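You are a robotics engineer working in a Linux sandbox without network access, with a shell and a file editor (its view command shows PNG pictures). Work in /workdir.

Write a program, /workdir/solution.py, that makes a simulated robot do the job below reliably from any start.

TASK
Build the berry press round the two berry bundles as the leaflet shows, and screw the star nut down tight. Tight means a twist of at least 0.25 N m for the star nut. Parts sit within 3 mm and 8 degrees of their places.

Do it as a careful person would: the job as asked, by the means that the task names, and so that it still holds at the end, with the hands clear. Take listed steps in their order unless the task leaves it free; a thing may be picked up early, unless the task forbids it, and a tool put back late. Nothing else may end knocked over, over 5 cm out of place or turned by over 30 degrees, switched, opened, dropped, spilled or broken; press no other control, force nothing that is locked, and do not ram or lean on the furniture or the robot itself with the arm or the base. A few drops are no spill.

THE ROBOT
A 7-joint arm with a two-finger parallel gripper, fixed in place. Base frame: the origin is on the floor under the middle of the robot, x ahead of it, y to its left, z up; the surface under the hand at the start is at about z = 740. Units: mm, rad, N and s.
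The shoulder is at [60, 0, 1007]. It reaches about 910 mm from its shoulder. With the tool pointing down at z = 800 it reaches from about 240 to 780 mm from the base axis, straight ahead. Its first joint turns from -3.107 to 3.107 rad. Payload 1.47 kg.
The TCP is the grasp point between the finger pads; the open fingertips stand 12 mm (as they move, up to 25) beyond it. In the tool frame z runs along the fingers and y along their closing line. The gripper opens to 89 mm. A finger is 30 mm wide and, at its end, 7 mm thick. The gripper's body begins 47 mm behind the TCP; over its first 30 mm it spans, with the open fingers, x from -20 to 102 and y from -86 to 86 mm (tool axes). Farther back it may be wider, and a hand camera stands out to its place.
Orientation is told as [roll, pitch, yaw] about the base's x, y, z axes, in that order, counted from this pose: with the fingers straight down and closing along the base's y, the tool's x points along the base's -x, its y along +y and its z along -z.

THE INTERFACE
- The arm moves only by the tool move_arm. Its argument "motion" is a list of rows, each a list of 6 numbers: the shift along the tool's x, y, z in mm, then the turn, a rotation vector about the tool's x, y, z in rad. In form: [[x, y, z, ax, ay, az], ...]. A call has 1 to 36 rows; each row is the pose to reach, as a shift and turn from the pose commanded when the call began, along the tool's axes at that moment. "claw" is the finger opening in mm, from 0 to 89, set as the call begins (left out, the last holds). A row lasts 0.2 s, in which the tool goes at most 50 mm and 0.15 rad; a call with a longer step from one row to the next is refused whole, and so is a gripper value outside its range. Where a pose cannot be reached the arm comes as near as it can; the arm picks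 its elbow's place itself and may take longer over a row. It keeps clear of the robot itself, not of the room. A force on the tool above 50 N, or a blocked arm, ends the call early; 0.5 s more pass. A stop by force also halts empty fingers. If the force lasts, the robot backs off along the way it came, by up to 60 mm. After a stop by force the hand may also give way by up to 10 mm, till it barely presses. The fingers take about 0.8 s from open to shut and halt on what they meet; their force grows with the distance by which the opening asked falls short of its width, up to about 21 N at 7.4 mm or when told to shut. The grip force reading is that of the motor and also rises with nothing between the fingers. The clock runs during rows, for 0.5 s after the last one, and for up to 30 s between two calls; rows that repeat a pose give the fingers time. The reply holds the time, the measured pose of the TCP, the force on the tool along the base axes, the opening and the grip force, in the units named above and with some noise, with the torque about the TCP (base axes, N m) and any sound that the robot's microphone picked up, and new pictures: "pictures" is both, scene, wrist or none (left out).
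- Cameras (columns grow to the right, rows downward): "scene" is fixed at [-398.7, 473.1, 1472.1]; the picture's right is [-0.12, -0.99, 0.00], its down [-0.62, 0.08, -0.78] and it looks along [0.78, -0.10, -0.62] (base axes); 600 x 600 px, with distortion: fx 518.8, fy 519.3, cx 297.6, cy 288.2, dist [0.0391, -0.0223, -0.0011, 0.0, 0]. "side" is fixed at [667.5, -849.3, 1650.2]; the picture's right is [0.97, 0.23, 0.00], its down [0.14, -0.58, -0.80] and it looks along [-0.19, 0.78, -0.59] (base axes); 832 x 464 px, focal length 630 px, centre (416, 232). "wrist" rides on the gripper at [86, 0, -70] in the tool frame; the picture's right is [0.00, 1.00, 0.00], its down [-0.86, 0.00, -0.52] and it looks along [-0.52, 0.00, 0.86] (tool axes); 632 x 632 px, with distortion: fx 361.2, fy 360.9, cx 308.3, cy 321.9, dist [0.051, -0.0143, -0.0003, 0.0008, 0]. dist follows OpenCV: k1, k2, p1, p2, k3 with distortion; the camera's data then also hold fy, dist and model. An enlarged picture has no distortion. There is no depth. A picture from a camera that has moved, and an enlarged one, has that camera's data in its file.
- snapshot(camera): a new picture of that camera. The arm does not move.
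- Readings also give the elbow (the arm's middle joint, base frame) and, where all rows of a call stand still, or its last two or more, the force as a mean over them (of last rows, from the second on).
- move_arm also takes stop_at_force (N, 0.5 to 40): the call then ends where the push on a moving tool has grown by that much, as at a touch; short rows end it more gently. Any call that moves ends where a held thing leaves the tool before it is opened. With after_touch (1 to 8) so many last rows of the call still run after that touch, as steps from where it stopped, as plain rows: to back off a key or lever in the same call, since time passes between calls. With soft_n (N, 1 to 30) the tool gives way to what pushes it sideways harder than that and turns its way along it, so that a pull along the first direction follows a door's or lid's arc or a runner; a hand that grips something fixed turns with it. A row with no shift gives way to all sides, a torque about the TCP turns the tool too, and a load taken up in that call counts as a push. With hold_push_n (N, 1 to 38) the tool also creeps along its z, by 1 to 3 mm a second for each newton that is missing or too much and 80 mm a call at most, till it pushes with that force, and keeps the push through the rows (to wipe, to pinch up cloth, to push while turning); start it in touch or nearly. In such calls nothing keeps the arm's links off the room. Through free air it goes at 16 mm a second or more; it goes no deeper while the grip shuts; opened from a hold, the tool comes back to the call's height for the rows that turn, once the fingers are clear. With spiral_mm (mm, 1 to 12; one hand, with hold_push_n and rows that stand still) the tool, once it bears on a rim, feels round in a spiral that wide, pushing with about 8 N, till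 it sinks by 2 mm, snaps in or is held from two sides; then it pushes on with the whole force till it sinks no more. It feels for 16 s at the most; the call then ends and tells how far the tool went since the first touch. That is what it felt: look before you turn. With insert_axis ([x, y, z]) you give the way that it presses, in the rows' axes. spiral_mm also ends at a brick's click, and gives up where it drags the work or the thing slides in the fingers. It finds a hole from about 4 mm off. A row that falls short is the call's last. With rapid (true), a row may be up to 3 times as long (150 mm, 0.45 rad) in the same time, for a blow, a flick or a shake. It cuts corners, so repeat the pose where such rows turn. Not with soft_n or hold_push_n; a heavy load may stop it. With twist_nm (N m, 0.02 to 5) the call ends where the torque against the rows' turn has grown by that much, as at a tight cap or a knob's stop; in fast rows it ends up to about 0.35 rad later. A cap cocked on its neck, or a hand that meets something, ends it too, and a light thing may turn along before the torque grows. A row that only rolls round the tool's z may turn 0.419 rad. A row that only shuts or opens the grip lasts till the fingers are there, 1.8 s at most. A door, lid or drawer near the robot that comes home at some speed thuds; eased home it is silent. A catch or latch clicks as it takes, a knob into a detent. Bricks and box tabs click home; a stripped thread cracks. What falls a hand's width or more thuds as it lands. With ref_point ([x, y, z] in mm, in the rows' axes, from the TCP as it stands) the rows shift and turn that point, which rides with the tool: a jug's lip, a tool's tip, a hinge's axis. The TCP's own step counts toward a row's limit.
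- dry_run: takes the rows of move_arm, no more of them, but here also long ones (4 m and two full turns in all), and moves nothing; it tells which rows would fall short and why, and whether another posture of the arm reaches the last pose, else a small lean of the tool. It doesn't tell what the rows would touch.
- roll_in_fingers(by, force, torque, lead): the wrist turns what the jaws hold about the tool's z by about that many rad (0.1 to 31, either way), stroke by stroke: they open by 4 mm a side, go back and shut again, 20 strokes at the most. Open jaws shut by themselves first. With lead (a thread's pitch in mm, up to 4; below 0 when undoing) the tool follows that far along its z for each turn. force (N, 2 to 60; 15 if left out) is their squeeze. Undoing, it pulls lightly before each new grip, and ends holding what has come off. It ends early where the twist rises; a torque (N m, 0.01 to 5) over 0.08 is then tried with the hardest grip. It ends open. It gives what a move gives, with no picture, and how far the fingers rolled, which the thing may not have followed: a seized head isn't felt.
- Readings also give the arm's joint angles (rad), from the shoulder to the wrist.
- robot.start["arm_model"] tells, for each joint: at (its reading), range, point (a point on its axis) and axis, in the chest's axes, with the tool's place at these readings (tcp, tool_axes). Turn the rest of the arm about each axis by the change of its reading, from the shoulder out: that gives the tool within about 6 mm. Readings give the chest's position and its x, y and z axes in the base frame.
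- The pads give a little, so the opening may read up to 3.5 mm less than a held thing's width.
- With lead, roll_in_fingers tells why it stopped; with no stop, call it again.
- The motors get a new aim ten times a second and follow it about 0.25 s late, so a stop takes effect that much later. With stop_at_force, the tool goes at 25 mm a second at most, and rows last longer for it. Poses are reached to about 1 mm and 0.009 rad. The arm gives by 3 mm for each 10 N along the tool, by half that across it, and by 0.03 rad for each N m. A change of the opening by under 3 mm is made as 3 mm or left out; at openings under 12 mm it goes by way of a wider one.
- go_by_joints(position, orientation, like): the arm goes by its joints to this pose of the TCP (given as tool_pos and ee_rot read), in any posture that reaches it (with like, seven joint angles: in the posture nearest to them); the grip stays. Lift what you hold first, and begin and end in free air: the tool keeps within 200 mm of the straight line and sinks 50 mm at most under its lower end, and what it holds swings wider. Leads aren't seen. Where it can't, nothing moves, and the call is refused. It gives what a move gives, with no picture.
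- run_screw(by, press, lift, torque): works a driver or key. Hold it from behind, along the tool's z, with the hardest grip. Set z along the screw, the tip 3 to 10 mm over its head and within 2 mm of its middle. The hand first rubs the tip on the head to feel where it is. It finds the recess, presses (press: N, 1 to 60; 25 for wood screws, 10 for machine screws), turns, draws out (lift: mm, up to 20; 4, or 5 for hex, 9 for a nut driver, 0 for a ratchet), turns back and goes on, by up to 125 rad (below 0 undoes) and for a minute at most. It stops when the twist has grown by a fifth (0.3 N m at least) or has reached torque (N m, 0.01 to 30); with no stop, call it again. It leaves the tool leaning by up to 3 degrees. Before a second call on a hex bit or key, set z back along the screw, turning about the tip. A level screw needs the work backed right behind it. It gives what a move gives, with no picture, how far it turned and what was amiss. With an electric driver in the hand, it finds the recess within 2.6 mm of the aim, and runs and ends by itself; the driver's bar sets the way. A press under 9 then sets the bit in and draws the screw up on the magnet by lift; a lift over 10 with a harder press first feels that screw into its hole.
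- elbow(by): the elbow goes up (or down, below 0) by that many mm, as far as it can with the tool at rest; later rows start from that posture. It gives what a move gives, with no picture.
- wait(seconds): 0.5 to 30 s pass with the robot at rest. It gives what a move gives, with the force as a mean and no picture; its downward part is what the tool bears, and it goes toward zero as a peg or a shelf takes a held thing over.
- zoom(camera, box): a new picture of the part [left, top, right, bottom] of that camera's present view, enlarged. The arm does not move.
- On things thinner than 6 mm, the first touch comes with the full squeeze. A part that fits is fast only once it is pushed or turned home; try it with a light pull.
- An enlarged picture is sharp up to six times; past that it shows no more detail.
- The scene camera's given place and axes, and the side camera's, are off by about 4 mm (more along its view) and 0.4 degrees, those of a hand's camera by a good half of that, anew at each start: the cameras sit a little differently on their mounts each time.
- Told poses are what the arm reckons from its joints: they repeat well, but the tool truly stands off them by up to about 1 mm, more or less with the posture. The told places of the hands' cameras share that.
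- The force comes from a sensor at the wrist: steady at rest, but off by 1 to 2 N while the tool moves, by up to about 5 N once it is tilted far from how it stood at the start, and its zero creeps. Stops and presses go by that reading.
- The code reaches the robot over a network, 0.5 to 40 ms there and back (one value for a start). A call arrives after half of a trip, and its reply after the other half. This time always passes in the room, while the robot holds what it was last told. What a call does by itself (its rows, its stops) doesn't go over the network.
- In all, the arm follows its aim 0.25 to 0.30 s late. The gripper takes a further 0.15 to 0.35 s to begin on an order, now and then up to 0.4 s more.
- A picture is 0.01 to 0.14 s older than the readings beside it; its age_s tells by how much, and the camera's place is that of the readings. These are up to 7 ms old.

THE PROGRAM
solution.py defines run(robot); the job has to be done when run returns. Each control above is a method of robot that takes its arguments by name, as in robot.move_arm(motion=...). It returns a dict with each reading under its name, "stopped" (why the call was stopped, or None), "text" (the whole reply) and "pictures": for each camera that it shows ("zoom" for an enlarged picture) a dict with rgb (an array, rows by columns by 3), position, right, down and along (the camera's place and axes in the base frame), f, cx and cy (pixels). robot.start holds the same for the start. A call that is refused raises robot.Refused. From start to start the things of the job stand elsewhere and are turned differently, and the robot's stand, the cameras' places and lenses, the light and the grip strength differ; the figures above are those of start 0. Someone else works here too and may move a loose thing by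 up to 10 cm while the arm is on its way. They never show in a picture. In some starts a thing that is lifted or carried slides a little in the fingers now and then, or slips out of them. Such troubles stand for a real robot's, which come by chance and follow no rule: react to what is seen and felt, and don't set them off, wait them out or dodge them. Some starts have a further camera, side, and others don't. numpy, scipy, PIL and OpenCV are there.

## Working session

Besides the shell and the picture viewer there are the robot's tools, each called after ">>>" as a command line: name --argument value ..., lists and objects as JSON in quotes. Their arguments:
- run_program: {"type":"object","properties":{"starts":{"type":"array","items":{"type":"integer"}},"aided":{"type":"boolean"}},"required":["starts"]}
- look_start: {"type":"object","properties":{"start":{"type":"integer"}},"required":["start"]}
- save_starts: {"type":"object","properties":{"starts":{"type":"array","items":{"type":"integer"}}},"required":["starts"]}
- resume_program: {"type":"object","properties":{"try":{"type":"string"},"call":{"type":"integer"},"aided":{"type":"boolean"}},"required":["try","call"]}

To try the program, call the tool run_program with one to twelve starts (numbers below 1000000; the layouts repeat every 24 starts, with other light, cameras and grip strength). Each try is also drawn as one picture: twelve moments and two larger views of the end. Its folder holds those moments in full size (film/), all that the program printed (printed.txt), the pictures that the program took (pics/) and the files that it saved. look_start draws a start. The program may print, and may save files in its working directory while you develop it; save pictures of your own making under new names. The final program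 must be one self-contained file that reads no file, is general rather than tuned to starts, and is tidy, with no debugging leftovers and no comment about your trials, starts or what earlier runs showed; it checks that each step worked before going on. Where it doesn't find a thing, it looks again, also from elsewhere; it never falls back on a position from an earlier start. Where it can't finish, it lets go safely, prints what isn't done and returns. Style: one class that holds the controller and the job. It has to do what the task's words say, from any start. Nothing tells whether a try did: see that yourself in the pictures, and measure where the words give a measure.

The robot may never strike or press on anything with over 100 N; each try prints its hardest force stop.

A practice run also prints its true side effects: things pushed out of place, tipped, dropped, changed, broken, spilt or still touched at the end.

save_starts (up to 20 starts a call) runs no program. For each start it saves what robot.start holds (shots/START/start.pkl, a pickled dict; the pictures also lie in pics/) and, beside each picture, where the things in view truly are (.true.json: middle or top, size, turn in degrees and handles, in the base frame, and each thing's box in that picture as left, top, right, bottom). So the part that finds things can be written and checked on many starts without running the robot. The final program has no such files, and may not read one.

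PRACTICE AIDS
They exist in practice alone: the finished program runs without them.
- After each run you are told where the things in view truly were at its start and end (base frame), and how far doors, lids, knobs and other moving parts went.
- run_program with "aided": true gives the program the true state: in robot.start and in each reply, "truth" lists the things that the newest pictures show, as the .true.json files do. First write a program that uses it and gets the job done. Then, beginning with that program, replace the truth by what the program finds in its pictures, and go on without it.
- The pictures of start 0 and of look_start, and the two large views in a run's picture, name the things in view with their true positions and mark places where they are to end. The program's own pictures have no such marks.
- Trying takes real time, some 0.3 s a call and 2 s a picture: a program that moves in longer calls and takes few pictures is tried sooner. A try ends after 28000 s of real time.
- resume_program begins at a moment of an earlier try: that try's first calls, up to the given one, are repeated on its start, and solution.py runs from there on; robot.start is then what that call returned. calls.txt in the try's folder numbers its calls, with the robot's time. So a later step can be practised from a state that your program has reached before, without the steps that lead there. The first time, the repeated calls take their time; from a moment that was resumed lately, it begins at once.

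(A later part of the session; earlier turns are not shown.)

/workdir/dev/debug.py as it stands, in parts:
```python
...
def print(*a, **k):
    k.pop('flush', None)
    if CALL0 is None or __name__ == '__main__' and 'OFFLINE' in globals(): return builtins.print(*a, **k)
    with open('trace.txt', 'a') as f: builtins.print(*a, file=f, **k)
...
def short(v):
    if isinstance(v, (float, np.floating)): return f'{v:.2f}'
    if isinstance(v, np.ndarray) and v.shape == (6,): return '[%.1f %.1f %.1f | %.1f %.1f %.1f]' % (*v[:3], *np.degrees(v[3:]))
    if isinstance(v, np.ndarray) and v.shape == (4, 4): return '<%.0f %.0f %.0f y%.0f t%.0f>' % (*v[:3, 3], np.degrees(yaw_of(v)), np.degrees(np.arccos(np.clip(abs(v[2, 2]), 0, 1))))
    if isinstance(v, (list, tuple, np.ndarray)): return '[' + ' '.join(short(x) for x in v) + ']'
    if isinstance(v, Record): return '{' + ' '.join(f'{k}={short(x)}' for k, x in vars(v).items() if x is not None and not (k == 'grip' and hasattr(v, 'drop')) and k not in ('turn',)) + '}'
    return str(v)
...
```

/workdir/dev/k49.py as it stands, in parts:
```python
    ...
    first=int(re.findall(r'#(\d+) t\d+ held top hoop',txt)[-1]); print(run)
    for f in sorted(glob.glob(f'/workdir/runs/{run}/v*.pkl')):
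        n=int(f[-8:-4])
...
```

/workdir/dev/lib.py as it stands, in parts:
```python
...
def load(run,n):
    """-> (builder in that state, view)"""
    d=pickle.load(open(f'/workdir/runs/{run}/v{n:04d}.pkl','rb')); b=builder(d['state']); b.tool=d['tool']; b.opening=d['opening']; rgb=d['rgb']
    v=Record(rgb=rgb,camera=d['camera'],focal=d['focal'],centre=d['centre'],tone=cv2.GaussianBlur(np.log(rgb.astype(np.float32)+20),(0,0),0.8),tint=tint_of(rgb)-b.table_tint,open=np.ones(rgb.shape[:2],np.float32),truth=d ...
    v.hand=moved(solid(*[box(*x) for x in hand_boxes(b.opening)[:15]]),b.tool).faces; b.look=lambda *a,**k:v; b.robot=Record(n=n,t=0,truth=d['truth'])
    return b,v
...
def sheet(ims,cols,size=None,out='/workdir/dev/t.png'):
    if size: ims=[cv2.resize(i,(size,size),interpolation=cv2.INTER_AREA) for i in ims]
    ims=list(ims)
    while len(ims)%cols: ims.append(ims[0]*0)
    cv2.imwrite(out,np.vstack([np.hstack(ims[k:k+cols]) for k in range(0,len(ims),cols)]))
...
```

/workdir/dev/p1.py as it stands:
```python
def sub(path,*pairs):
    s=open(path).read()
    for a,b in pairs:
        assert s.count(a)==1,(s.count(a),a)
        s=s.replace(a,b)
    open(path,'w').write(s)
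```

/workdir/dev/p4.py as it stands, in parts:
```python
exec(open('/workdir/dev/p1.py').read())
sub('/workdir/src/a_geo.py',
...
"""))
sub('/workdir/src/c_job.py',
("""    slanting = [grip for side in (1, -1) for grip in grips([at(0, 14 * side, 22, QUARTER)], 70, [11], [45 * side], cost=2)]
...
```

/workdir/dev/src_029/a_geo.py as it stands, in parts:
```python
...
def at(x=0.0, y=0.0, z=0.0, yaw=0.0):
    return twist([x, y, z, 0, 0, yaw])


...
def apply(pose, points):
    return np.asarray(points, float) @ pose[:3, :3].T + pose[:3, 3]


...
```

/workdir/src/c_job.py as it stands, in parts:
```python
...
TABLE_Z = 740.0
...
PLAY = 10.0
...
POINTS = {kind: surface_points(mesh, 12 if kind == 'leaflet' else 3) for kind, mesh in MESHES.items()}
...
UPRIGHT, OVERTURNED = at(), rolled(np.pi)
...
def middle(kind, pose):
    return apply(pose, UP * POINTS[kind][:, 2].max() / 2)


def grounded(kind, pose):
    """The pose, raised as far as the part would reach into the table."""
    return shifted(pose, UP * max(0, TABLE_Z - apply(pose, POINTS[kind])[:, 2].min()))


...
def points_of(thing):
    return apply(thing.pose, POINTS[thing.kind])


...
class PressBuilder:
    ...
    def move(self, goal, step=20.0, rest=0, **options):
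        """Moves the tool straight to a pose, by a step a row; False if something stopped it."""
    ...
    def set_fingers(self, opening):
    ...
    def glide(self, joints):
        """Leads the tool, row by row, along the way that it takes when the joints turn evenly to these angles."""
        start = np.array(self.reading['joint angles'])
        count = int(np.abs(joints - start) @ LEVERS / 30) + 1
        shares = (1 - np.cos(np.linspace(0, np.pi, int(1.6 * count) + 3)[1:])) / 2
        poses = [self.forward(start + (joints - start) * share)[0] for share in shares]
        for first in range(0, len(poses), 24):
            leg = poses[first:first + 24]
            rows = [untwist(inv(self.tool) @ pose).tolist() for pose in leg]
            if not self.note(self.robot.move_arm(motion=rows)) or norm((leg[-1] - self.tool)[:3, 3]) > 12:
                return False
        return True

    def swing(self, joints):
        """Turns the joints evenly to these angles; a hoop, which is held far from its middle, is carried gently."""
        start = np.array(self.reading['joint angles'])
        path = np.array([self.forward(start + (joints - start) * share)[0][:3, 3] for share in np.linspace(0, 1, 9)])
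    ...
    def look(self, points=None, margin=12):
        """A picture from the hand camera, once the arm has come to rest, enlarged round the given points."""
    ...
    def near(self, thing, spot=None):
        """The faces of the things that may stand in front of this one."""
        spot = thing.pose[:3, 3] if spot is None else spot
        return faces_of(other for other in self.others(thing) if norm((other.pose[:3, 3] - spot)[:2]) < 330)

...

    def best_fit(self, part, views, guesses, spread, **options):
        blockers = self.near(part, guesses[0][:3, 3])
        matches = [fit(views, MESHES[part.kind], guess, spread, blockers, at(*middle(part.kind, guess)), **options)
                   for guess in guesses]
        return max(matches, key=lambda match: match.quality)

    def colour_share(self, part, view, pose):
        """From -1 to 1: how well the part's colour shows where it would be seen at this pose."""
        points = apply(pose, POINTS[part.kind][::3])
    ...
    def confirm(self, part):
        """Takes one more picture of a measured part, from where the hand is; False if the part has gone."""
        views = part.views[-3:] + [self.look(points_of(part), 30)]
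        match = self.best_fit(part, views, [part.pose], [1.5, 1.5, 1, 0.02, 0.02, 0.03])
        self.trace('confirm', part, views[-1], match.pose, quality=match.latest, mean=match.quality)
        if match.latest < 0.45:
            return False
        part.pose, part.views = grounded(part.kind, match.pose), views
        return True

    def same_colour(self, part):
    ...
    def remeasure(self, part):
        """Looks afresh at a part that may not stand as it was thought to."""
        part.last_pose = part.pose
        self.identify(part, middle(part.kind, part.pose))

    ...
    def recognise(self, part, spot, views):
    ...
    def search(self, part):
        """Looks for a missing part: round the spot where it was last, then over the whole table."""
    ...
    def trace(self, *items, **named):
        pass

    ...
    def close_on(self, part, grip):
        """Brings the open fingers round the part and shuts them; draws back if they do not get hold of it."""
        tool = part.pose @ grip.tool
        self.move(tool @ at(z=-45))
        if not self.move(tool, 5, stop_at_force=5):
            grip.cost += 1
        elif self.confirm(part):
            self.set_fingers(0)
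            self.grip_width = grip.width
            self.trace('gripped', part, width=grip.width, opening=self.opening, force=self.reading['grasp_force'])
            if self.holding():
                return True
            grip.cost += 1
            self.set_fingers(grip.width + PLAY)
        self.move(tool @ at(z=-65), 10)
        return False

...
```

```bash
cd /workdir && cut -c1-150 runs/036_start245/trace.txt | grep -n "<76[0-9] -[0-9] \|== " | head -60; awk '/inspect stave.*<76[0-9] -[0-9] /{f=1} f{print; n++} n>75{exit}' runs/036_start245/trace.txt | cut -c1-170
```

```text
8:== #21 bundle cpu 15
20:== #46 bundle cpu 20
39:== #96 stave cpu 39
52:== #123 stave cpu 54
65:== #150 stave cpu 68
88:== #202 stave cpu 97
101:== #228 stave cpu 112
126:== #285 stave cpu 149
144:== #344 stave cpu 192
145:#347 t657 inspect stave quality=0.95 share=1.00 <762 -8 748 y115 t0> | err [0.64 -0.93 0.10] yaw -0 tilt 0/0
148:#359 t686 found stave quality=0.78 share=0.95 <762 -8 849 y115 t0> | err [0.79 -1.43 0.69] yaw 0 tilt 0/180
149:#362 t698 inspect stave quality=0.96 share=0.98 <762 -8 849 y115 t0> | err [1.36 -0.99 0.77] yaw 0 tilt 0/180
152:#374 t729 found stave quality=0.82 share=0.93 <762 -8 849 y-65 t0> | err [0.93 -1.41 0.99] yaw 0 tilt 0/180
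153:#377 t740 inspect stave quality=0.96 share=0.97 <762 -8 849 y-65 t0> | err [1.17 -0.95 0.98] yaw 0 tilt 0/180
156:#389 t771 found stave quality=0.79 share=0.97 <762 -9 749 y-65 t0> | err [0.85 -1.32 1.42] yaw -0 tilt 0/0
157:#392 t782 inspect stave quality=0.95 share=1.00 <762 -8 749 y-65 t0> | err [1.24 -0.79 1.36] yaw 0 tilt 0/0
160:#404 t812 found stave quality=0.83 share=0.94 <762 -8 849 y-65 t0> | err [0.88 -1.24 1.10] yaw 0 tilt 0/180
161:#407 t823 inspect stave quality=0.96 share=0.97 <762 -8 849 y-65 t0> | err [0.99 -1.26 1.10] yaw 0 tilt 0/180
164:#419 t852 found stave quality=0.87 share=0.96 <762 -8 848 y-65 t0> | err [0.99 -1.33 0.29] yaw 0 tilt 0/180
165:#422 t862 inspect stave quality=0.95 share=0.97 <762 -8 848 y-65 t0> | err [1.16 -0.88 0.41] yaw 0 tilt 0/180
168:#434 t892 found stave quality=0.78 share=0.95 <762 -8 849 y115 t0> | err [0.75 -1.52 0.65] yaw 0 tilt 0/180
169:#437 t903 inspect stave quality=0.96 share=0.98 <762 -8 849 y115 t0> | err [1.17 -0.94 0.72] yaw 0 tilt 0/180
172:#449 t935 found stave quality=0.89 share=0.95 <762 -9 749 y115 t0> | err [1.08 -1.55 0.70] yaw 0 tilt 0/0
173:#452 t942 inspect stave quality=0.96 share=1.00 <762 -8 749 y115 t0> | err [1.10 -0.89 0.71] yaw 0 tilt 0/0
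176:#464 t974 found stave quality=0.80 share=0.94 <762 -8 849 y-65 t0> | err [1.00 -1.34 1.33] yaw 0 tilt 0/180
177:#467 t987 inspect stave quality=0.96 share=0.96 <762 -8 849 y-65 t0> | err [1.11 -0.95 1.26] yaw 0 tilt 0/180
180:#479 t1019 found stave quality=0.88 share=0.97 <762 -8 749 y115 t0> | err [0.75 -1.35 0.66] yaw 0 tilt 0/0
181:#482 t1027 inspect stave quality=0.94 share=1.00 <762 -8 749 y115 t0> | err [0.92 -1.05 0.77] yaw 0 tilt 0/0
184:#494 t1057 found stave quality=0.80 share=0.95 <762 -8 849 y-65 t0> | err [0.98 -1.17 1.06] yaw -0 tilt 0/180
185:#497 t1070 inspect stave quality=0.96 share=0.97 <762 -8 849 y-65 t0> | err [1.10 -1.18 1.07] yaw 0 tilt 0/180
188:#509 t1100 found stave quality=0.78 share=0.96 <762 -9 750 y115 t0> | err [0.70 -1.34 1.58] yaw 0 tilt 0/0
189:#512 t1114 inspect stave quality=0.96 share=1.00 <762 -8 750 y115 t0> | err [1.14 -0.81 1.52] yaw 0 tilt 0/0
192:#524 t1143 found stave quality=0.80 share=0.95 <762 -9 749 y115 t0> | err [0.87 -1.30 1.33] yaw 0 tilt 0/0
193:#527 t1155 inspect stave quality=0.96 share=1.00 <762 -8 749 y115 t0> | err [1.17 -1.19 1.27] yaw 0 tilt 0/0
196:#539 t1185 found stave quality=0.89 share=0.97 <762 -8 748 y115 t0> | err [0.74 -1.44 0.30] yaw 0 tilt 0/0
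197:#542 t1193 inspect stave quality=0.96 share=1.00 <762 -8 748 y115 t0> | err [1.15 -0.91 0.43] yaw 0 tilt 0/0
209:== #563 stave cpu 490
222:== #588 stave cpu 505
235:== #613 stave cpu 522
254:== #663 black hoop cpu 560
272:== #710 top hoop cpu 579
297:== #783 plate cpu 653
313:== #827 block cpu 704
329:== #874 nut cpu 723
#347 t657 inspect stave quality=0.95 share=1.00 <762 -8 748 y115 t0> | err [0.64 -0.93 0.10] yaw -0 tilt 0/0
#347 t657 plan stave plan=[<0 1 108 y-90 t30> 12 base 0.50 3.34]
#350 t672 confirm stave quality=0.43 mean=0.70 | err [0.66 -0.92 0.44] yaw -0 tilt 0/0
#359 t686 found stave quality=0.78 share=0.95 <762 -8 849 y115 t0> | err [0.79 -1.43 0.69] yaw 0 tilt 0/180
#362 t698 inspect stave quality=0.96 share=0.98 <762 -8 849 y115 t0> | err [1.36 -0.99 0.77] yaw 0 tilt 0/180
#362 t698 plan stave plan=[<0 1 108 y-90 t30> 12 base 0.50 3.54]
#365 t715 confirm stave quality=0.16 mean=0.56 | err [1.38 -1.02 0.73] yaw 0 tilt 0/0
#374 t729 found stave quality=0.82 share=0.93 <762 -8 849 y-65 t0> | err [0.93 -1.41 0.99] yaw 0 tilt 0/180
#377 t740 inspect stave quality=0.96 share=0.97 <762 -8 849 y-65 t0> | err [1.17 -0.95 0.98] yaw 0 tilt 0/180
#377 t740 plan stave plan=[<0 1 108 y-90 t30> 12 base 0.50 3.55]
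#380 t757 confirm stave quality=0.14 mean=0.55 | err [1.16 -0.95 0.85] yaw 0 tilt 0/0
#389 t771 found stave quality=0.79 share=0.97 <762 -9 749 y-65 t0> | err [0.85 -1.32 1.42] yaw -0 tilt 0/0
#392 t782 inspect stave quality=0.95 share=1.00 <762 -8 749 y-65 t0> | err [1.24 -0.79 1.36] yaw 0 tilt 0/0
#392 t782 plan stave plan=[<0 1 108 y-90 t30> 12 base 0.50 3.54]
#395 t798 confirm stave quality=0.17 mean=0.56 | err [1.23 -0.77 1.07] yaw -0 tilt 0/0
#404 t812 found stave quality=0.83 share=0.94 <762 -8 849 y-65 t0> | err [0.88 -1.24 1.10] yaw 0 tilt 0/180
#407 t823 inspect stave quality=0.96 share=0.97 <762 -8 849 y-65 t0> | err [0.99 -1.26 1.10] yaw 0 tilt 0/180
#407 t823 plan stave plan=[<0 1 108 y-90 t30> 12 base 0.50 3.55]
#410 t838 confirm stave quality=0.33 mean=0.64 | err [0.98 -1.25 0.96] yaw 0 tilt 0/0
#419 t852 found stave quality=0.87 share=0.96 <762 -8 848 y-65 t0> | err [0.99 -1.33 0.29] yaw 0 tilt 0/180
#422 t862 inspect stave quality=0.95 share=0.97 <762 -8 848 y-65 t0> | err [1.16 -0.88 0.41] yaw 0 tilt 0/180
#422 t862 plan stave plan=[<0 1 108 y-90 t30> 12 base 0.50 3.55]
#425 t878 confirm stave quality=0.17 mean=0.56 | err [1.17 -0.92 0.53] yaw 0 tilt 0/0
#434 t892 found stave quality=0.78 share=0.95 <762 -8 849 y115 t0> | err [0.75 -1.52 0.65] yaw 0 tilt 0/180
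#437 t903 inspect stave quality=0.96 share=0.98 <762 -8 849 y115 t0> | err [1.17 -0.94 0.72] yaw 0 tilt 0/180
#437 t903 plan stave plan=[<0 1 108 y-90 t30> 12 base 0.50 3.54]
#440 t921 confirm stave quality=0.15 mean=0.56 | err [1.18 -0.95 0.69] yaw 0 tilt 0/0
#449 t935 found stave quality=0.89 share=0.95 <762 -9 749 y115 t0> | err [1.08 -1.55 0.70] yaw 0 tilt 0/0
#452 t942 inspect stave quality=0.96 share=1.00 <762 -8 749 y115 t0> | err [1.10 -0.89 0.71] yaw 0 tilt 0/0
#452 t942 plan stave plan=[<0 1 108 y-90 t30> 12 base 0.50 3.54]
#455 t960 confirm stave quality=0.24 mean=0.60 | err [1.09 -0.88 0.60] yaw 0 tilt 0/0
#464 t974 found stave quality=0.80 share=0.94 <762 -8 849 y-65 t0> | err [1.00 -1.34 1.33] yaw 0 tilt 0/180
#467 t987 inspect stave quality=0.96 share=0.96 <762 -8 849 y-65 t0> | err [1.11 -0.95 1.26] yaw 0 tilt 0/180
#467 t987 plan stave plan=[<0 1 108 y-90 t30> 12 base 0.50 3.54]
#470 t1005 confirm stave quality=0.39 mean=0.68 | err [1.08 -0.93 0.92] yaw -0 tilt 0/0
#479 t1019 found stave quality=0.88 share=0.97 <762 -8 749 y115 t0> | err [0.75 -1.35 0.66] yaw 0 tilt 0/0
#482 t1027 inspect stave quality=0.94 share=1.00 <762 -8 749 y115 t0> | err [0.92 -1.05 0.77] yaw 0 tilt 0/0
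#482 t1027 plan stave plan=[<0 1 108 y-90 t30> 12 base 0.50 3.54]
#485 t1043 confirm stave quality=0.37 mean=0.66 | err [0.94 -1.09 0.79] yaw 0 tilt 0/0
#494 t1057 found stave quality=0.80 share=0.95 <762 -8 849 y-65 t0> | err [0.98 -1.17 1.06] yaw -0 tilt 0/180
#497 t1070 inspect stave quality=0.96 share=0.97 <762 -8 849 y-65 t0> | err [1.10 -1.18 1.07] yaw 0 tilt 0/180
#497 t1070 plan stave plan=[<0 1 108 y-90 t30> 12 base 0.50 3.55]
#500 t1086 confirm stave quality=0.37 mean=0.66 | err [1.09 -1.19 1.05] yaw 0 tilt 0/0
#509 t1100 found stave quality=0.78 share=0.96 <762 -9 750 y115 t0> | err [0.70 -1.34 1.58] yaw 0 tilt 0/0
#512 t1114 inspect stave quality=0.96 share=1.00 <762 -8 750 y115 t0> | err [1.14 -0.81 1.52] yaw 0 tilt 0/0
#512 t1114 plan stave plan=[<0 1 108 y-90 t30> 12 base 0.50 3.54]
#515 t1129 confirm stave quality=0.19 mean=0.57 | err [1.15 -0.80 1.09] yaw 0 tilt 0/0
#524 t1143 found stave quality=0.80 share=0.95 <762 -9 749 y115 t0> | err [0.87 -1.30 1.33] yaw 0 tilt 0/0
#527 t1155 inspect stave quality=0.96 share=1.00 <762 -8 749 y115 t0> | err [1.17 -1.19 1.27] yaw 0 tilt 0/0
#527 t1155 plan stave plan=[<0 1 108 y-90 t30> 12 base 0.50 3.54]
#530 t1172 confirm stave quality=0.35 mean=0.65 | err [1.16 -1.17 1.16] yaw 0 tilt 0/0
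#539 t1185 found stave quality=0.89 share=0.97 <762 -8 748 y115 t0> | err [0.74 -1.44 0.30] yaw 0 tilt 0/0
#542 t1193 inspect stave quality=0.96 share=1.00 <762 -8 748 y115 t0> | err [1.15 -0.91 0.43] yaw 0 tilt 0/0
#542 t1193 plan stave plan=[<0 1 108 y-90 t30> 12 base 0.50 3.54]
#545 t1212 confirm stave quality=0.75 mean=0.85 | err [1.17 -0.94 0.28] yaw 0 tilt 0/0
#549 t1216 confirm stave quality=0.84 mean=0.84 | err [1.18 -0.64 0.74] yaw 3 tilt 0/1
#550 t1218 gripped stave width=12 opening=12.10 force=24.10
#550 t1218 trued rack error=[2.29 0.06 0.74]
#554 t1224 held stave quality=0.94 slid=[-0.3 1.4 0.3 | 0.3 -0.4 1.2] | err [0.34 -0.20 0.62] yaw 1 tilt 1/1
#554 t1224 base base quality=0.81 off=[0.0 0.5 0.0 | -0.2 -0.1 -0.2]
#558 t1230 held stave quality=0.95 slid=[0.3 -0.5 -0.1 | -0.2 0.0 0.4] | err [0.12 0.51 0.36] yaw 1 tilt 0/0
#558 t1230 base base quality=0.81 off=[-0.0 1.2 0.2 | -0.1 -0.0 -0.2]
#559 t1234 lowered stave left=[0.30 0.21 -0.37] force=[-0.50 -0.10 -0.50]
#563 t1238 seated stave quality=0.96 off=[-0.6 0.1 0.2 | -0.7 0.8 -0.7] | err [1.02 -0.67 0.45] yaw 0 tilt 0/1
== #563 stave cpu 490
#566 t1241 inspect stave quality=0.96 share=1.00 <780 -48 748 y115 t0> | err [0.33 -0.72 0.14] yaw 0 tilt 0/0
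#566 t1241 plan stave plan=[<-0 -1 108 y-90 t30> 12 base 0.50 3.34]
#569 t1257 confirm stave quality=0.97 mean=0.91 | err [0.18 -0.25 0.18] yaw 0 tilt 0/0
#573 t1262 confirm stave quality=0.94 mean=0.87 | err [0.15 -0.13 0.20] yaw -0 tilt 0/0
#574 t1263 gripped stave width=12 opening=12.10 force=23.80
#574 t1263 trued rack error=[0.69 0.97 0.20]
#578 t1268 held stave quality=0.91 slid=[0.9 -0.8 0.1 | -0.1 0.5 -0.1] | err [0.81 -0.20 0.40] yaw 0 tilt 0/0
#578 t1268 base base quality=0.80 off=[-0.9 0.4 0.0 | -0.1 0.0 -0.2]
#582 t1274 held stave quality=0.91 slid=[-0.1 0.1 -0.2 | 0.0 -0.0 0.2] | err [0.28 -0.77 -0.21] yaw 1 tilt 0/0
#582 t1274 base base quality=0.87 off=[-0.5 0.9 -0.2 | -0.1 -0.0 0.1]
#584 t1279 lowered stave left=[-0.44 -0.11 -0.10] force=[0.00 -0.10 -0.30]
```

```bash
cd /workdir && python - <<'E'
exec(open('/workdir/dev/lib.py').read())
sheet([cv2.imread(f'runs/036_start245/o{n:04d}.jpg') for n in (347,350,365,380,545,549)],3,520)
E
sed -n '/^def match_edges/,/^def fit/p' src/b_vis.py; sed -n '/^def align/,/^def /p' src/b_vis.py; sed -n '/^def visible_edges/,/^def /p' src/b_vis.py src/a_geo.py
```

```text
def match_edges(view, mesh, blockers, reach):
    """Pairs the mesh's edges with the picture's: points, directions across, gaps, weights and tolerances."""
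    eye = view.camera[:3, 3]
    points, along = visible_edges(mesh, eye, blockers)
    pixels = project(view, points)
    inside = ((pixels > 4) & (pixels < np.array(view.tone.shape[1::-1]) - 5)).all(1)
    points, along, pixels = points[inside], along[inside], pixels[inside]
    if not len(points):
        return points, along, np.zeros(0), np.zeros(0), np.zeros(0)
    across = unit(np.cross(along, points - eye))
    tangent = unit(project(view, points + 0.1 * along) - pixels)
    normal = tangent @ [[0, 1], [-1, 0]]
    scale = ((project(view, points + 0.1 * across) - pixels) * normal).sum(1) / 0.1
    width = np.maximum(reach * np.abs(scale), 1.0)[:, None]
    span = int(3 * np.median(width)) + 4
    steps = np.arange(-span, span + 1)
    line = pixels[:, None] + steps[None, :, None] * normal[:, None]
    tone = sum(sampled(view.tone, line + side * tangent[:, None], cv2.BORDER_REPLICATE) for side in (-2, 0, 2)) / 3
    slope = norm(tone[:, 2:] - tone[:, :-2], axis=2) / 2
    crest = (slope[:, 1:-1] >= slope[:, :-2]) & (slope[:, 1:-1] > slope[:, 2:])
    merit = crest * np.minimum(slope[:, 1:-1], 0.15) ** 0.7 * np.exp(-0.5 * (steps[2:-2] / width) ** 2)
    row, best = np.arange(len(points)), merit.argmax(1)
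    before, peak, after = (slope[row, best + k] for k in range(3))
    vertex = 0.5 * (before - after) / np.minimum(before - 2 * peak + after, -1e-9)
    offset = steps[2:-2][best] + np.clip(vertex, -0.5, 0.5)
    weight = np.clip((peak - 0.008) / 0.03, 0, 1) * (merit[row, best] > 0)
    return points, across, offset / scale, weight, np.maximum(0.5, 1.2 / np.abs(scale))


def fit(views, mesh, pose, spread, blockers, frame=None, reaches=(2, 1.2, 0.7, 0.4, 0.3)):
def align(view, mesh, poses, blockers, shifts):
    """Of these poses, each tried at these shifts, the one whose edges lie best on the picture's."""
    slope = np.abs(cv2.Sobel(view.tone, -1, 1, 0)) + np.abs(cv2.Sobel(view.tone, -1, 0, 1))
    slope = cv2.GaussianBlur(np.minimum(norm(slope, axis=2) / 8, 0.05), (0, 0), 1.5)
    points, _ = visible_edges(moved(mesh, poses[0]), view.camera[:3, 3], np.concatenate([view.hand, blockers]))
    points = apply(inv(poses[0]), points[::len(points) // 400 + 1])
    if not len(points):
        return poses[0]
    merit = np.array([sampled(slope, project(view, apply(pose, points) + shifts[:, None])).mean(1) for pose in poses])
    best, shift = np.unravel_index(merit.argmax(), merit.shape)
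    return shifted(poses[best], shifts[shift])


def lattice(axes, *spans, step=0.8):
def visible_edges(mesh, eye, blockers, gap=2.0):
    """Points on the outline and the creases that the eye sees, with their directions."""
    a, b, left, right = (mesh.edges[:, k] for k in range(4))
    sees_left, sees_right = ((eye - a) * left).sum(1) > 0, ((eye - a) * right).sum(1) > 0
    shown = np.nonzero((sees_left != sees_right) | (sees_left & mesh.creases))[0]
    counts = np.maximum(1, np.round(norm(b - a, axis=1)[shown] / gap)).astype(int)
    edge = np.repeat(shown, counts)
    share = (np.arange(len(edge)) - np.repeat(np.cumsum(counts) - counts, counts) + 0.5) / np.repeat(counts, counts)
    points = a[edge] + (b - a)[edge] * share[:, None]
    free = ~hidden(eye, points, np.concatenate([mesh.faces, blockers]))
    return points[free], unit(b - a)[edge][free]


def match_edges(view, mesh, blockers, reach):
```

View /workdir/dev/t.png

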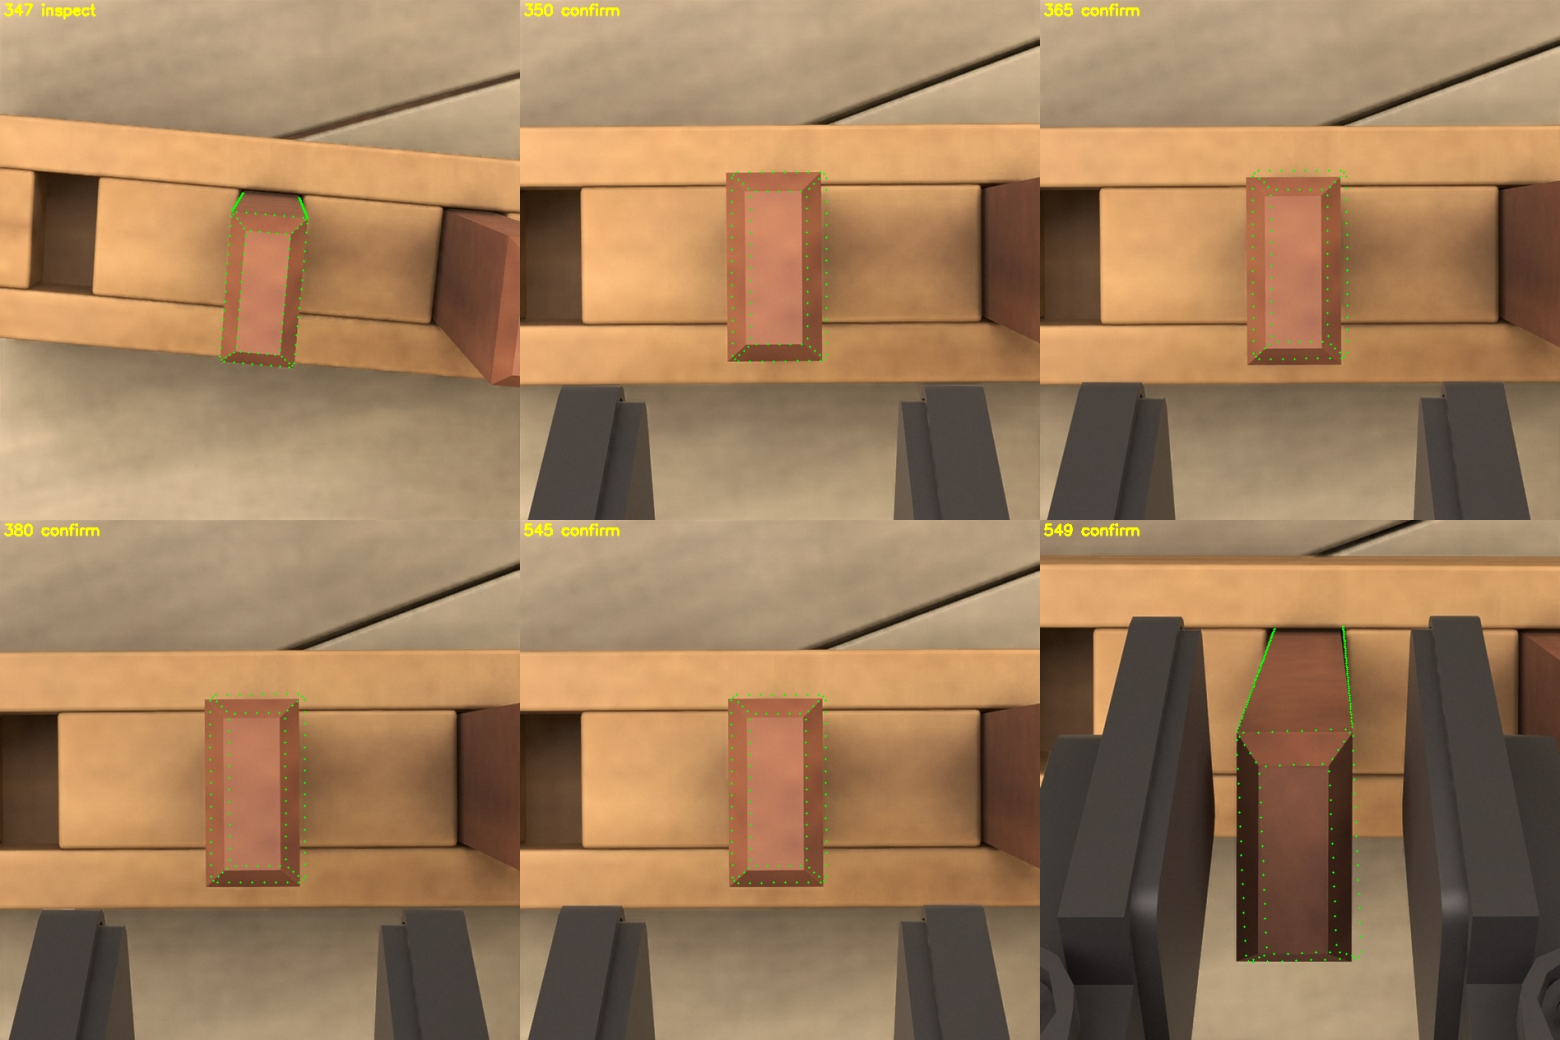

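```bash
cd /workdir && sed -n '/^def nut_mesh/,/^def \|^MESHES/p' src/a_geo.py; cat > dev/k53.py <<'E'
exec(open('/workdir/dev/lib.py').read())
import re
for f in sorted(glob.glob('/workdir/runs/02[3-8]_*/trace.txt')+glob.glob('/workdir/runs/036_*/trace.txt')):
    run=f.split('/')[-2]
    for m in re.finditer(r'#(\d+) t\d+ confirm ([a-z ]+?) quality=([\d.]+) mean=([\d.]+)(.*)',open(f).read()):
        n,kind,q=int(m[1]),m[2],float(m[3])
        if q>=0.55: continue
        try: b,v=load(run,n)
        except FileNotFoundError: continue
        tip=b.tool[:3,3]
        part=min((t for t in b.things if t.kind==kind and t.pose is not None and t.place is None),key=lambda t:norm(middle(kind,t.pose)-apply(b.tool,[0,0,50])))
        r=b.best_fit(part,[v],[part.pose],[1.5,1.5,1,0.02,0.02,0.03])
        print(run,n,kind,'joint',q,'alone %.2f'%r.quality,'moved',short(middle(kind,r.pose)-middle(kind,part.pose)),m[5][:40])
E
python dev/k53.py; cat > dev/k54.py <<'E'
exec(open('/workdir/dev/lib.py').read())
import re
for f in sorted(glob.glob('/workdir/runs/02[2-8]_*/trace.txt')+glob.glob('/workdir/runs/036_*/trace.txt')):
    run=f.split('/')[-2]; txt=open(f).read()
    for m in re.finditer(r'#(\d+) t\d+ found (nut) quality=([\d.]+) share=\S+ <(\S+) (\S+) (\S+) y(\S+) t(\d+)>',txt):
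        n,kind=int(m[1]),m[2]
        if int(m[8])>5 or float(m[6])>765: continue
        ns=sorted(int(p[-8:-4]) for p in glob.glob(f'/workdir/runs/{run}/v*.pkl')); ns=[k for k in ns if k<=n][-3:]
        L=[load(run,k) for k in ns]; b=L[-1][0]; views=[v for _,v in L]
        part=next(t for t in b.things if t.kind==kind)
        out=[]
        for flip in (at(),at(z=18)@OVERTURNED):
            g=[at(float(m[4]),float(m[5]),740,np.radians(float(m[7])+d))@flip for d in (0,20,40)]
            r=b.best_fit(part,views,g,spread=[5,5,5,0.15,0.15,0.15],reaches=(4,3,2,1.2,0.7,0.4)); r=b.best_fit(part,views,[r.pose],[2,2,2,0.05,0.05,0.05]); out.append(r.quality)
        print(run,n,'found z',m[6],'q',m[3],'upright %.2f flipped %.2f'%tuple(out),'dropped' if 'DROP nut' in txt or re.search('left the tool',txt[txt.find('nut cpu'):]) else '')
E
python dev/k54.py
```

```text
def nut_mesh():
    hub = lathe([(7.5, 0), (17.2, 0), (18, 0.8), (18, 17.2), (17.2, 18), (6.3, 18), (6.3, 1.2), (7.5, 0)], 30)
    lobe = lathe([(0, 1), (4.5, 1), (5.5, 2), (5.5, 16), (4.5, 17), (0, 17)], 12, (18.4, 0))
    return solid(hub, *(apply(at(yaw=k * np.pi / 3), lobe) for k in range(6)))


def bundle_mesh():
028_start152 432 block joint 0.31 alone 0.40 moved [0.28 -0.16 0.59]  | err [41.49 31.85 0.17] yaw -2 tilt 0/
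028_start159 434 stave joint 0.22 alone 0.25 moved [0.59 -0.63 0.03]  | err [-55.44 -0.22 -0.01] yaw -67 tilt
028_start164 451 plate joint 0.03 alone 0.03 moved [0.59 -1.19 0.11]  | err [14.50 -76.31 -0.49] yaw 15 tilt 
036_start240 541 top hoop joint 0.1 alone 0.11 moved [0.33 -0.79 -0.15]  | err [-63.87 52.69 0.77] yaw -0 tilt 0
036_start242 213 stave joint 0.26 alone 0.96 moved [0.33 -0.51 -0.06]  | err [0.13 0.20 -0.11] yaw 0 tilt 0/0
036_start243 560 block joint 0.0 alone 0.00 moved [0.00 0.07 -0.01]  | err [-38.93 -65.09 0.29] yaw -9 tilt 
036_start244 245 stave joint 0.49 alone 0.94 moved [-0.76 0.12 0.03]  | err [-0.48 -0.89 0.18] yaw -1 tilt 0/
036_start244 272 stave joint 0.5 alone 0.97 moved [-1.18 0.10 -0.12]  | err [0.12 -0.83 -0.16] yaw -0 tilt 0/
036_start245 304 stave joint 0.36 alone 0.96 moved [-1.32 0.16 0.03]  | err [1.63 -0.86 0.55] yaw -0 tilt 0/0
036_start245 350 stave joint 0.43 alone 0.92 moved [-0.22 0.48 0.13]  | err [0.66 -0.92 0.44] yaw -0 tilt 0/0
036_start245 365 stave joint 0.16 alone 0.91 moved [-0.81 0.33 -0.03]  | err [1.38 -1.02 0.73] yaw 0 tilt 0/0
036_start245 380 stave joint 0.14 alone 0.92 moved [-0.61 0.33 -0.09]  | err [1.16 -0.95 0.85] yaw 0 tilt 0/0
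036_start245 395 stave joint 0.17 alone 0.92 moved [-0.69 0.26 -0.22]  | err [1.23 -0.77 1.07] yaw -0 tilt 0/0
036_start245 410 stave joint 0.33 alone 0.92 moved [-0.34 0.73 -0.12]  | err [0.98 -1.25 0.96] yaw 0 tilt 0/0
036_start245 425 stave joint 0.17 alone 0.92 moved [-0.65 0.39 0.07]  | err [1.17 -0.92 0.53] yaw 0 tilt 0/0
036_start245 440 stave joint 0.15 alone 0.91 moved [-0.57 0.29 -0.01]  | err [1.18 -0.95 0.69] yaw 0 tilt 0/0
036_start245 455 stave joint 0.24 alone 0.92 moved [-0.55 0.31 0.01]  | err [1.09 -0.88 0.60] yaw 0 tilt 0/0
036_start245 470 stave joint 0.39 alone 0.92 moved [-0.46 0.36 -0.18]  | err [1.08 -0.93 0.92] yaw -0 tilt 0/0
036_start245 485 stave joint 0.37 alone 0.91 moved [-0.57 0.37 -0.00]  | err [0.94 -1.09 0.79] yaw 0 tilt 0/0
036_start245 500 stave joint 0.37 alone 0.92 moved [-0.46 0.51 -0.09]  | err [1.09 -1.19 1.05] yaw 0 tilt 0/0
036_start245 515 stave joint 0.19 alone 0.91 moved [-0.65 0.23 -0.29]  | err [1.15 -0.80 1.09] yaw 0 tilt 0/0
036_start245 530 stave joint 0.35 alone 0.91 moved [-0.48 0.48 -0.16]  | err [1.16 -1.17 1.16] yaw 0 tilt 0/0
036_start248 461 top hoop joint 0.09 alone 0.10 moved [0.22 -0.44 -0.50]  | err [-69.17 -57.92 0.35] yaw 1 tilt 0
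022_start129 549 found z 758 q 0.87 upright 0.84 flipped 0.87 dropped
022_start131 746 found z 740 q 0.94 upright 0.94 flipped 0.90 dropped
022_start132 618 found z 758 q 0.85 upright 0.83 flipped 0.85 dropped
022_start133 496 found z 740 q 0.93 upright 0.94 flipped 0.93 dropped
022_start134 593 found z 739 q 0.91 upright 0.91 flipped 0.88 dropped
028_start165 498 found z 741 q 0.92 upright 0.92 flipped 0.90 dropped
036_start240 713 found z 740 q 0.93 upright 0.93 flipped 0.92 
036_start241 574 found z 740 q 0.92 upright 0.92 flipped 0.90 
036_start242 625 found z 740 q 0.91 upright 0.91 flipped 0.91 
036_start243 614 found z 740 q 0.82 upright 0.83 flipped 0.79 
036_start244 614 found z 757 q 0.92 upright 0.92 flipped 0.92 
036_start245 892 found z 740 q 0.89 upright 0.89 flipped 0.85 dropped
036_start245 919 found z 741 q 0.88 upright 0.88 flipped 0.86 dropped
036_start246 633 found z 740 q 0.92 upright 0.92 flipped 0.91 
036_start248 615 found z 740 q 0.89 upright 0.89 flipped 0.88 
036_start249 608 found z 740 q 0.90 upright 0.90 flipped 0.89 
036_start255 573 found z 740 q 0.90 upright 0.90 flipped 0.89 
036_start257 732 found z 740 q 0.89 upright 0.89 flipped 0.86 
```

```bash
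cd /workdir && python - <<'E'
exec(open('/workdir/dev/p1.py').read())
sub('/workdir/src/c_job.py',
('''    def best_fit(self, part, views, guesses, spread, **options):
        blockers = self.near(part, guesses[0][:3, 3])
''','''    def best_fit(self, part, views, guesses, spread, **options):
        """The best match from these guesses; one that sinks into the table loses, and in a tie upright wins."""
        def merit(match):
            sunk = apply(match.pose, POINTS[part.kind])[:, 2].min() < TABLE_Z - 6
            return match.quality - sunk + 0.005 * match.pose[2, 2]

        blockers = self.near(part, guesses[0][:3, 3])
'''),
('''                   for guess in guesses]
        return max(matches, key=lambda match: match.quality)
''','''                   for guess in guesses]
        return max(matches, key=merit)
'''),
('''        views = part.views[-3:] + [self.look(points_of(part), 30)]
        match = self.best_fit(part, views, [part.pose], [1.5, 1.5, 1, 0.02, 0.02, 0.03])
        self.trace('confirm', part, views[-1], match.pose, quality=match.latest, mean=match.quality)
        if match.latest < 0.45:
            return False
        part.pose, part.views = grounded(part.kind, match.pose), views
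        return True
''','''        view = self.look(points_of(part), 30)
        # Pictures from different postures can disagree by a millimetre; then the new one counts alone.
        for views, least in ((part.views[-3:] + [view], 0.55), ([view], 0.7), (part.views[-3:] + [view], 0.45)):
            match = self.best_fit(part, views, [part.pose], [1.5, 1.5, 1, 0.02, 0.02, 0.03])
            self.trace('confirm', part, view, match.pose, quality=match.latest, mean=match.quality)
            if match.latest > least:
                part.pose, part.views = grounded(part.kind, match.pose), views
                return True
        return False
'''),
)
sub('/workdir/src/c_job.py',
("((part.views[-3:] + [view], 0.55), ([view], 0.7), (part.views[-3:] + [view], 0.45))","((part.views[-3:] + [view], 0.45), ([view], 0.7))"),
('''            return True
        self.remeasure(part)
        return False
''','''            return True
        grip.cost += 0.5
        self.remeasure(part)
        return False
'''),
('''        if not self.move(tool, 5, stop_at_force=5):
            grip.cost += 1
        elif self.confirm(part):''','''        if not self.move(tool, 5, stop_at_force=5):
            grip.cost += 0.5
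        elif self.confirm(part):'''),
('''                return True
            grip.cost += 1
            self.set_fingers(grip.width + PLAY)''','''                return True
            grip.cost += 0.5
            self.set_fingers(grip.width + PLAY)'''),
)
E
cat > dev/k55.py <<'E'
exec(open('/workdir/dev/lib.py').read())
import re
for f in sorted(glob.glob('/workdir/runs/036_*/trace.txt'))+sorted(glob.glob('/workdir/runs/02[2-8]_*/trace.txt')):
    run=f.split('/')[-2]; txt=open(f).read()
    for m in re.finditer(r'#(\d+) t\d+ found (nut|plate) quality=([\d.]+) share=\S+ <(\S+) (\S+) (\S+) y(\S+) t(\d+)>',txt):
        n,kind=int(m[1]),m[2]
        if float(m[3])<0.56 or (kind=='nut' and float(m[6])<750): continue
        ns=sorted(int(p[-8:-4]) for p in glob.glob(f'/workdir/runs/{run}/v*.pkl')); ns=[k for k in ns if k<=n][-3:]
        if len(ns)<3: continue
        L=[load(run,k) for k in ns]; b=L[-1][0]; views=[v for _,v in L]
        part=next(t for t in b.things if t.kind==kind)
        print(run,'was z',m[6],'t',m[8],'q',m[3],end=' -> ')
        b.recognise(part,np.array([float(m[4]),float(m[5]),755]),views)
E
timeout 570 python dev/k55.py | cut -c1-170
```

```text
036_start240 was z 753 t 1 q 0.84 -> #606 t0 found plate quality=0.80 share=0.95 <710 -75 740 y-159 t0> | err [0.17 -0.74 -0.25] yaw -77 tilt 0/0
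036_start240 was z 753 t 1 q 0.80 -> #622 t0 found plate quality=0.80 share=0.95 <710 -75 740 y-131 t0> | err [0.08 -0.69 -0.12] yaw -49 tilt 0/0
036_start240 was z 740 t 1 q 0.79 -> #638 t0 found plate quality=0.79 share=0.94 <710 -75 740 y177 t1> | err [-0.01 -0.68 0.32] yaw 79 tilt 0/1
036_start241 was z 740 t 0 q 0.75 -> #498 t0 found plate quality=0.75 share=0.96 <836 112 740 y-77 t0> | err [0.97 0.52 -0.25] yaw -12 tilt 0/0
036_start242 was z 739 t 0 q 0.76 -> #549 t0 found plate quality=0.76 share=0.97 <868 128 739 y-151 t0> | err [-0.21 0.48 -0.72] yaw -50 tilt 0/0
036_start243 was z 741 t 0 q 0.75 -> #522 t0 found plate quality=0.75 share=0.95 <849 126 741 y-167 t0> | err [-0.21 0.71 0.70] yaw -37 tilt 0/0
036_start244 was z 740 t 0 q 0.70 -> #534 t0 found plate quality=0.70 share=0.94 <776 69 740 y-175 t0> | err [-0.65 -0.26 0.17] yaw 18 tilt 0/0
036_start244 was z 757 t 1 q 0.92 -> #614 t0 found nut quality=0.92 share=0.67 <334 310 739 y1 t0>
036_start245 was z 740 t 1 q 0.74 -> #804 t0 found plate quality=0.73 share=0.94 <720 156 740 y61 t1> | err [1.61 -0.97 -0.09] yaw -77 tilt 0/1
036_start246 was z 740 t 0 q 0.77 -> #534 t0 found plate quality=0.77 share=0.96 <762 51 740 y69 t0> | err [0.18 -0.85 -0.42] yaw -38 tilt 0/0
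036_start247 was z 752 t 1 q 0.80 -> #577 t0 found plate quality=0.76 share=0.97 <715 14 739 y-162 t0> | err [-0.03 0.52 -0.69] yaw -55 tilt 0/0
036_start247 was z 753 t 0 q 0.78 -> #593 t0 found plate quality=0.73 share=0.96 <715 14 740 y127 t0> | err [-0.24 0.39 -0.04] yaw 54 tilt 0/0
036_start247 was z 752 t 0 q 0.84 -> #609 t0 found plate quality=0.73 share=0.97 <715 15 739 y-28 t0> | err [-0.18 0.67 -0.86] yaw 79 tilt 0/0
036_start248 was z 739 t 0 q 0.78 -> #536 t0 found plate quality=0.78 share=0.97 <862 109 739 y175 t0> | err [-0.21 -0.64 -0.65] yaw 63 tilt 0/0
036_start249 was z 739 t 0 q 0.81 -> #527 t0 found plate quality=0.81 share=0.94 <836 -35 739 y-119 t0> | err [-0.21 0.35 -0.82] yaw -40 tilt 0/0
036_start255 was z 741 t 0 q 0.74 -> #498 t0 found plate quality=0.74 share=0.97 <635 -450 741 y77 t0> | err [0.58 -0.22 1.05] yaw 62 tilt 0/0
036_start257 was z 752 t 1 q 0.73 -> #619 t0 found plate quality=0.73 share=0.93 <567 191 740 y-11 t1> | err [-0.05 -0.39 -0.29] yaw -12 tilt 0/1
036_start257 was z 753 t 0 q 0.82 -> #635 t0 found plate quality=0.74 share=0.94 <567 191 740 y55 t1> | err [-0.20 -0.27 -0.31] yaw 54 tilt 0/1
036_start257 was z 740 t 1 q 0.75 -> #651 t0 found plate quality=0.75 share=0.94 <567 191 740 y75 t1> | err [-0.06 -0.30 -0.16] yaw 74 tilt 0/1
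022_start124 was z 740 t 0 q 0.79 -> #517 t0 found plate quality=0.79 share=0.95 <757 123 740 y-17 t0> | err [0.35 -0.30 -0.47] yaw -12 tilt 0/0
022_start129 was z 758 t 0 q 0.87 -> #549 t0 found nut quality=0.87 share=0.64 <423 228 758 y3 t0>
022_start130 was z 763 t 81 q 0.57 -> #503 t0 found nut quality=0.62 share=-0.78 <664 526 770 y170 t56>
022_start130 was z 765 t 79 q 0.60 -> #542 t0 found nut quality=0.62 share=-0.66 <662 525 768 y7 t67>
022_start132 was z 758 t 0 q 0.85 -> #618 t0 found nut quality=0.85 share=0.68 <617 -23 758 y175 t0>
022_start134 was z 740 t 0 q 0.76 -> #516 t0 found plate quality=0.76 share=0.94 <848 -9 740 y127 t0> | err [-0.33 0.13 -0.17] yaw -83 tilt 0/0
022_start135 was z 740 t 0 q 0.81 -> #563 t0 found plate quality=0.81 share=0.94 <670 -419 740 y41 t0> | err [-0.56 -0.16 0.24] yaw 18 tilt 0/0
026_start128 was z 834 t 0 q 0.85 -> #559 t0 found plate quality=0.85 share=0.95 <517 304 834 y82 t0> | err [-0.28 0.25 0.09] yaw -71 tilt 0/0
028_start164 was z 739 t 0 q 0.85 -> #467 t0 found plate quality=0.85 share=0.95 <639 92 739 y-84 t0> | err [-0.63 1.10 -0.85] yaw 1 tilt 0/0
```

```bash
cd /workdir && cat > dev/k56.py <<'E'
import glob,re,sys
for f in sorted(glob.glob(f'/workdir/runs/{sys.argv[1]}_*/trace.txt')):
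    for blk in open(f).read().split('== ')[1:]:
        n=len(re.findall(r' plan ',blk))-len(re.findall('DOUBT',blk))
        if n>1:
            ev=[]
            for l in blk.splitlines():
                if 'DOUBT' in l: ev.append('doubt')
                elif 'left the tool' in l: ev.append('FELL')
                elif ' plan ' in l: ev.append('|'+('none' if 'plan=None' in l else 'base' if ' base ' in l else 'rack' if ' rack ' in l else 'table'))
                elif 'gripped' in l: ev.append('grip')
                elif 'lowered' in l: ev.append('low')
                elif ' STOP ' in l: ev.append('stop')
                elif 'REFUSED' in l: ev.append('ref')
                elif ' found ' in l: ev.append('found')
                elif ' seated ' in l: ev.append('seat'+re.search('quality=(\S+)',l)[1])
                elif ' confirm ' in l and float(re.search('quality=(\S+)',l)[1])<0.45: ev.append('noconf')
                elif ' held ' in l:
                    s=[float(x) for x in re.search(r'slid=\[(.*?)\]',l)[1].replace('|','').split()]
                    if max(map(abs,s[:3]))>3 or max(map(abs,s[3:]))>3: ev.append('slid%s'%[round(x) for x in s])
            print(f.split('/')[-2],blk.split(' cpu')[0],' '.join(ev)[:330])
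E
python dev/k56.py 036; python dev/k48.py 036 2>&1 | tail -14
```

```text
036_start240 #62 bundle |table grip low |base grip low seat0.76
036_start240 #274 stave |base grip slid[-1, 1, 0, -1, 5, 0] stop low slid[-6, 0, 6, 0, 1, 0] low |base grip FELL found |base grip low seat0.96
036_start240 #516 top hoop |base doubt found |base noconf found |base grip low seat0.97
036_start240 #583 plate |base doubt found found |none found |base grip low seat0.96
036_start241 #558 nut |base doubt found |base grip low |base grip stop low stop stop stop stop
036_start242 #203 stave |base noconf found |base grip low seat0.95
036_start242 #455 top hoop |base doubt found |base grip FELL found |base grip low seat0.96
036_start243 #376 black hoop |base doubt found |base grip low |base grip low seat0.90
036_start244 #47 bundle |table doubt found |table grip low |base grip low seat0.94
036_start244 #397 black hoop |table doubt found |table grip low |base grip low seat0.94
036_start244 #596 nut |base doubt found |table grip low |table grip low |base grip low low |table grip low |table grip low |base grip low stop stop stop stop
036_start245 #150 stave |base grip slid[-2, 0, 10, 0, 9, 0] slid[9, 0, -1, 0, -8, 0] low |base grip slid[-2, 0, 10, 0, -1, 0] low seat0.92
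036_start245 #285 stave found |base noconf found |base grip ref low seat0.95
036_start245 #344 stave |base noconf found |base noconf found |base noconf found |base noconf found |base noconf found |base noconf found |base noconf found |base noconf found |base noconf found |base noconf found |base noconf found |base noconf found |base noconf found |base grip low seat0.96
036_start245 #710 top hoop |table doubt found |table grip slid[-2, -1, 2, 0, -5, -2] low |base grip low seat0.96
036_start245 #874 nut |base doubt found |base grip FELL found |base grip low stop stop stop
036_start246 #47 bundle |table doubt found |table grip low |base grip low seat0.93
036_start246 #400 black hoop |base doubt found |base grip FELL found |base grip slid[0, 0, -1, 0, 4, 0] low seat0.90
036_start246 #555 block |base doubt found |base grip low |base grip stop low seat0.97
036_start247 #48 bundle |table doubt found |table grip low |base grip low seat0.94
036_start247 #414 black hoop |base doubt found |base grip FELL found |base grip FELL found |base grip low seat0.93
036_start247 #559 plate |base doubt found found |none found |none grip grip grip
036_start248 #436 top hoop |base doubt found |base noconf found |table grip low |base grip low seat0.97
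036_start249 #21 bundle |table doubt found |table grip low |base grip FELL found |base grip low seat0.94
036_start255 #47 bundle |table doubt found |table grip low |base grip low seat0.94
036_start257 #24 bundle |table grip low |base grip low seat0.94
036_start257 #70 bundle |table doubt found |table grip low |base grip low seat0.93
036_start257 #208 stave |base grip ref low |base grip low seat0.96
036_start257 #452 black hoop |table doubt found |table grip FELL found |table grip low |base grip low seat0.73
036_start257 #598 plate |base doubt found found |none found |base grip low seat0.96
036_start240 [445.5 374.8] blk 0.5 top end 0.9 [-0.1  0.9] after release [-0.1  0.9] held [ 0.3 -0.4] black 0.9 out [-0.9 -0.5]
036_start241 [516.2 374.8] blk 0.8 top end 1.1 [0.6 1. ] after release [0.6 1. ] held [0.6 1. ] black 1.2 out [-0.2 -1. ]
036_start242 [516.2 304.1] blk 1.2 top end 0.8 [-0.1  0.8] after release [-0.1  0.8] held [ 0.1 -0.2] black 1.2 out [-0.2 -1. ]
036_start243 [516.2 304.1] blk 0.8 top end 2.7 [1.6 2.2] after release [1.6 2.2] held [1.8 1.2] black 0.2 out [-0.2 -1. ]
036_start244 [445.5 374.8] blk 0.9 top end 1.3 [1.1 0.8] after release [1.1 0.8] held [-0.6 -0.7] black 0.6 out [0.2 1. ]
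036_start245 [622.3 268.7] blk 1.0 top end 1.0 [0.6 0.9] after release [0.6 0.9] held [1.5 1. ] black 1.0 out [-0.2 -1. ]
036_start246 [551.5 268.7] blk 0.5 top end 0.6 [0.2 0.6] after release [0.2 0.6] held [-0.6 -0.6] black 0.9 out [0.2 1. ]
036_start248 [516.2 304.1] blk 0.2 top end 0.8 [-0.1  0.8] after release [-0.1  0.8] held [ 0.1 -0.2] black 0.2 out [-0.2 -1. ]
036_start249 [551.5 268.7] blk 0.5 top end 0.5 [-0.4  0.4] after release [-0.4  0.4] held [ 0.8 -0.4] black 0.5 out [-0.2 -1. ]
036_start255 [630. -50.] blk 1.4 top end 1.0 [ 0.9 -0.5] after release [ 0.9 -0.5] held [ 0.9 -0.5] black 0.0 out [0.9 0.5]
036_start257 [586.9 374.8] blk 0.3 top end 0.3 [-0.3  0. ] after release [-0.3  0. ] held [ 1.  -0.7] black 2.1 out [-0.2 -1. ]/workdir/dev/k56.py:16: SyntaxWarning: invalid escape sequence '\S'
  elif ' seated ' in l: ev.append('seat'+re.search('quality=(\S+)',l)[1])
/workdir/dev/k56.py:17: SyntaxWarning: invalid escape sequence '\S'
  elif ' confirm ' in l and float(re.search('quality=(\S+)',l)[1])<0.45: ev.append('noconf')
```

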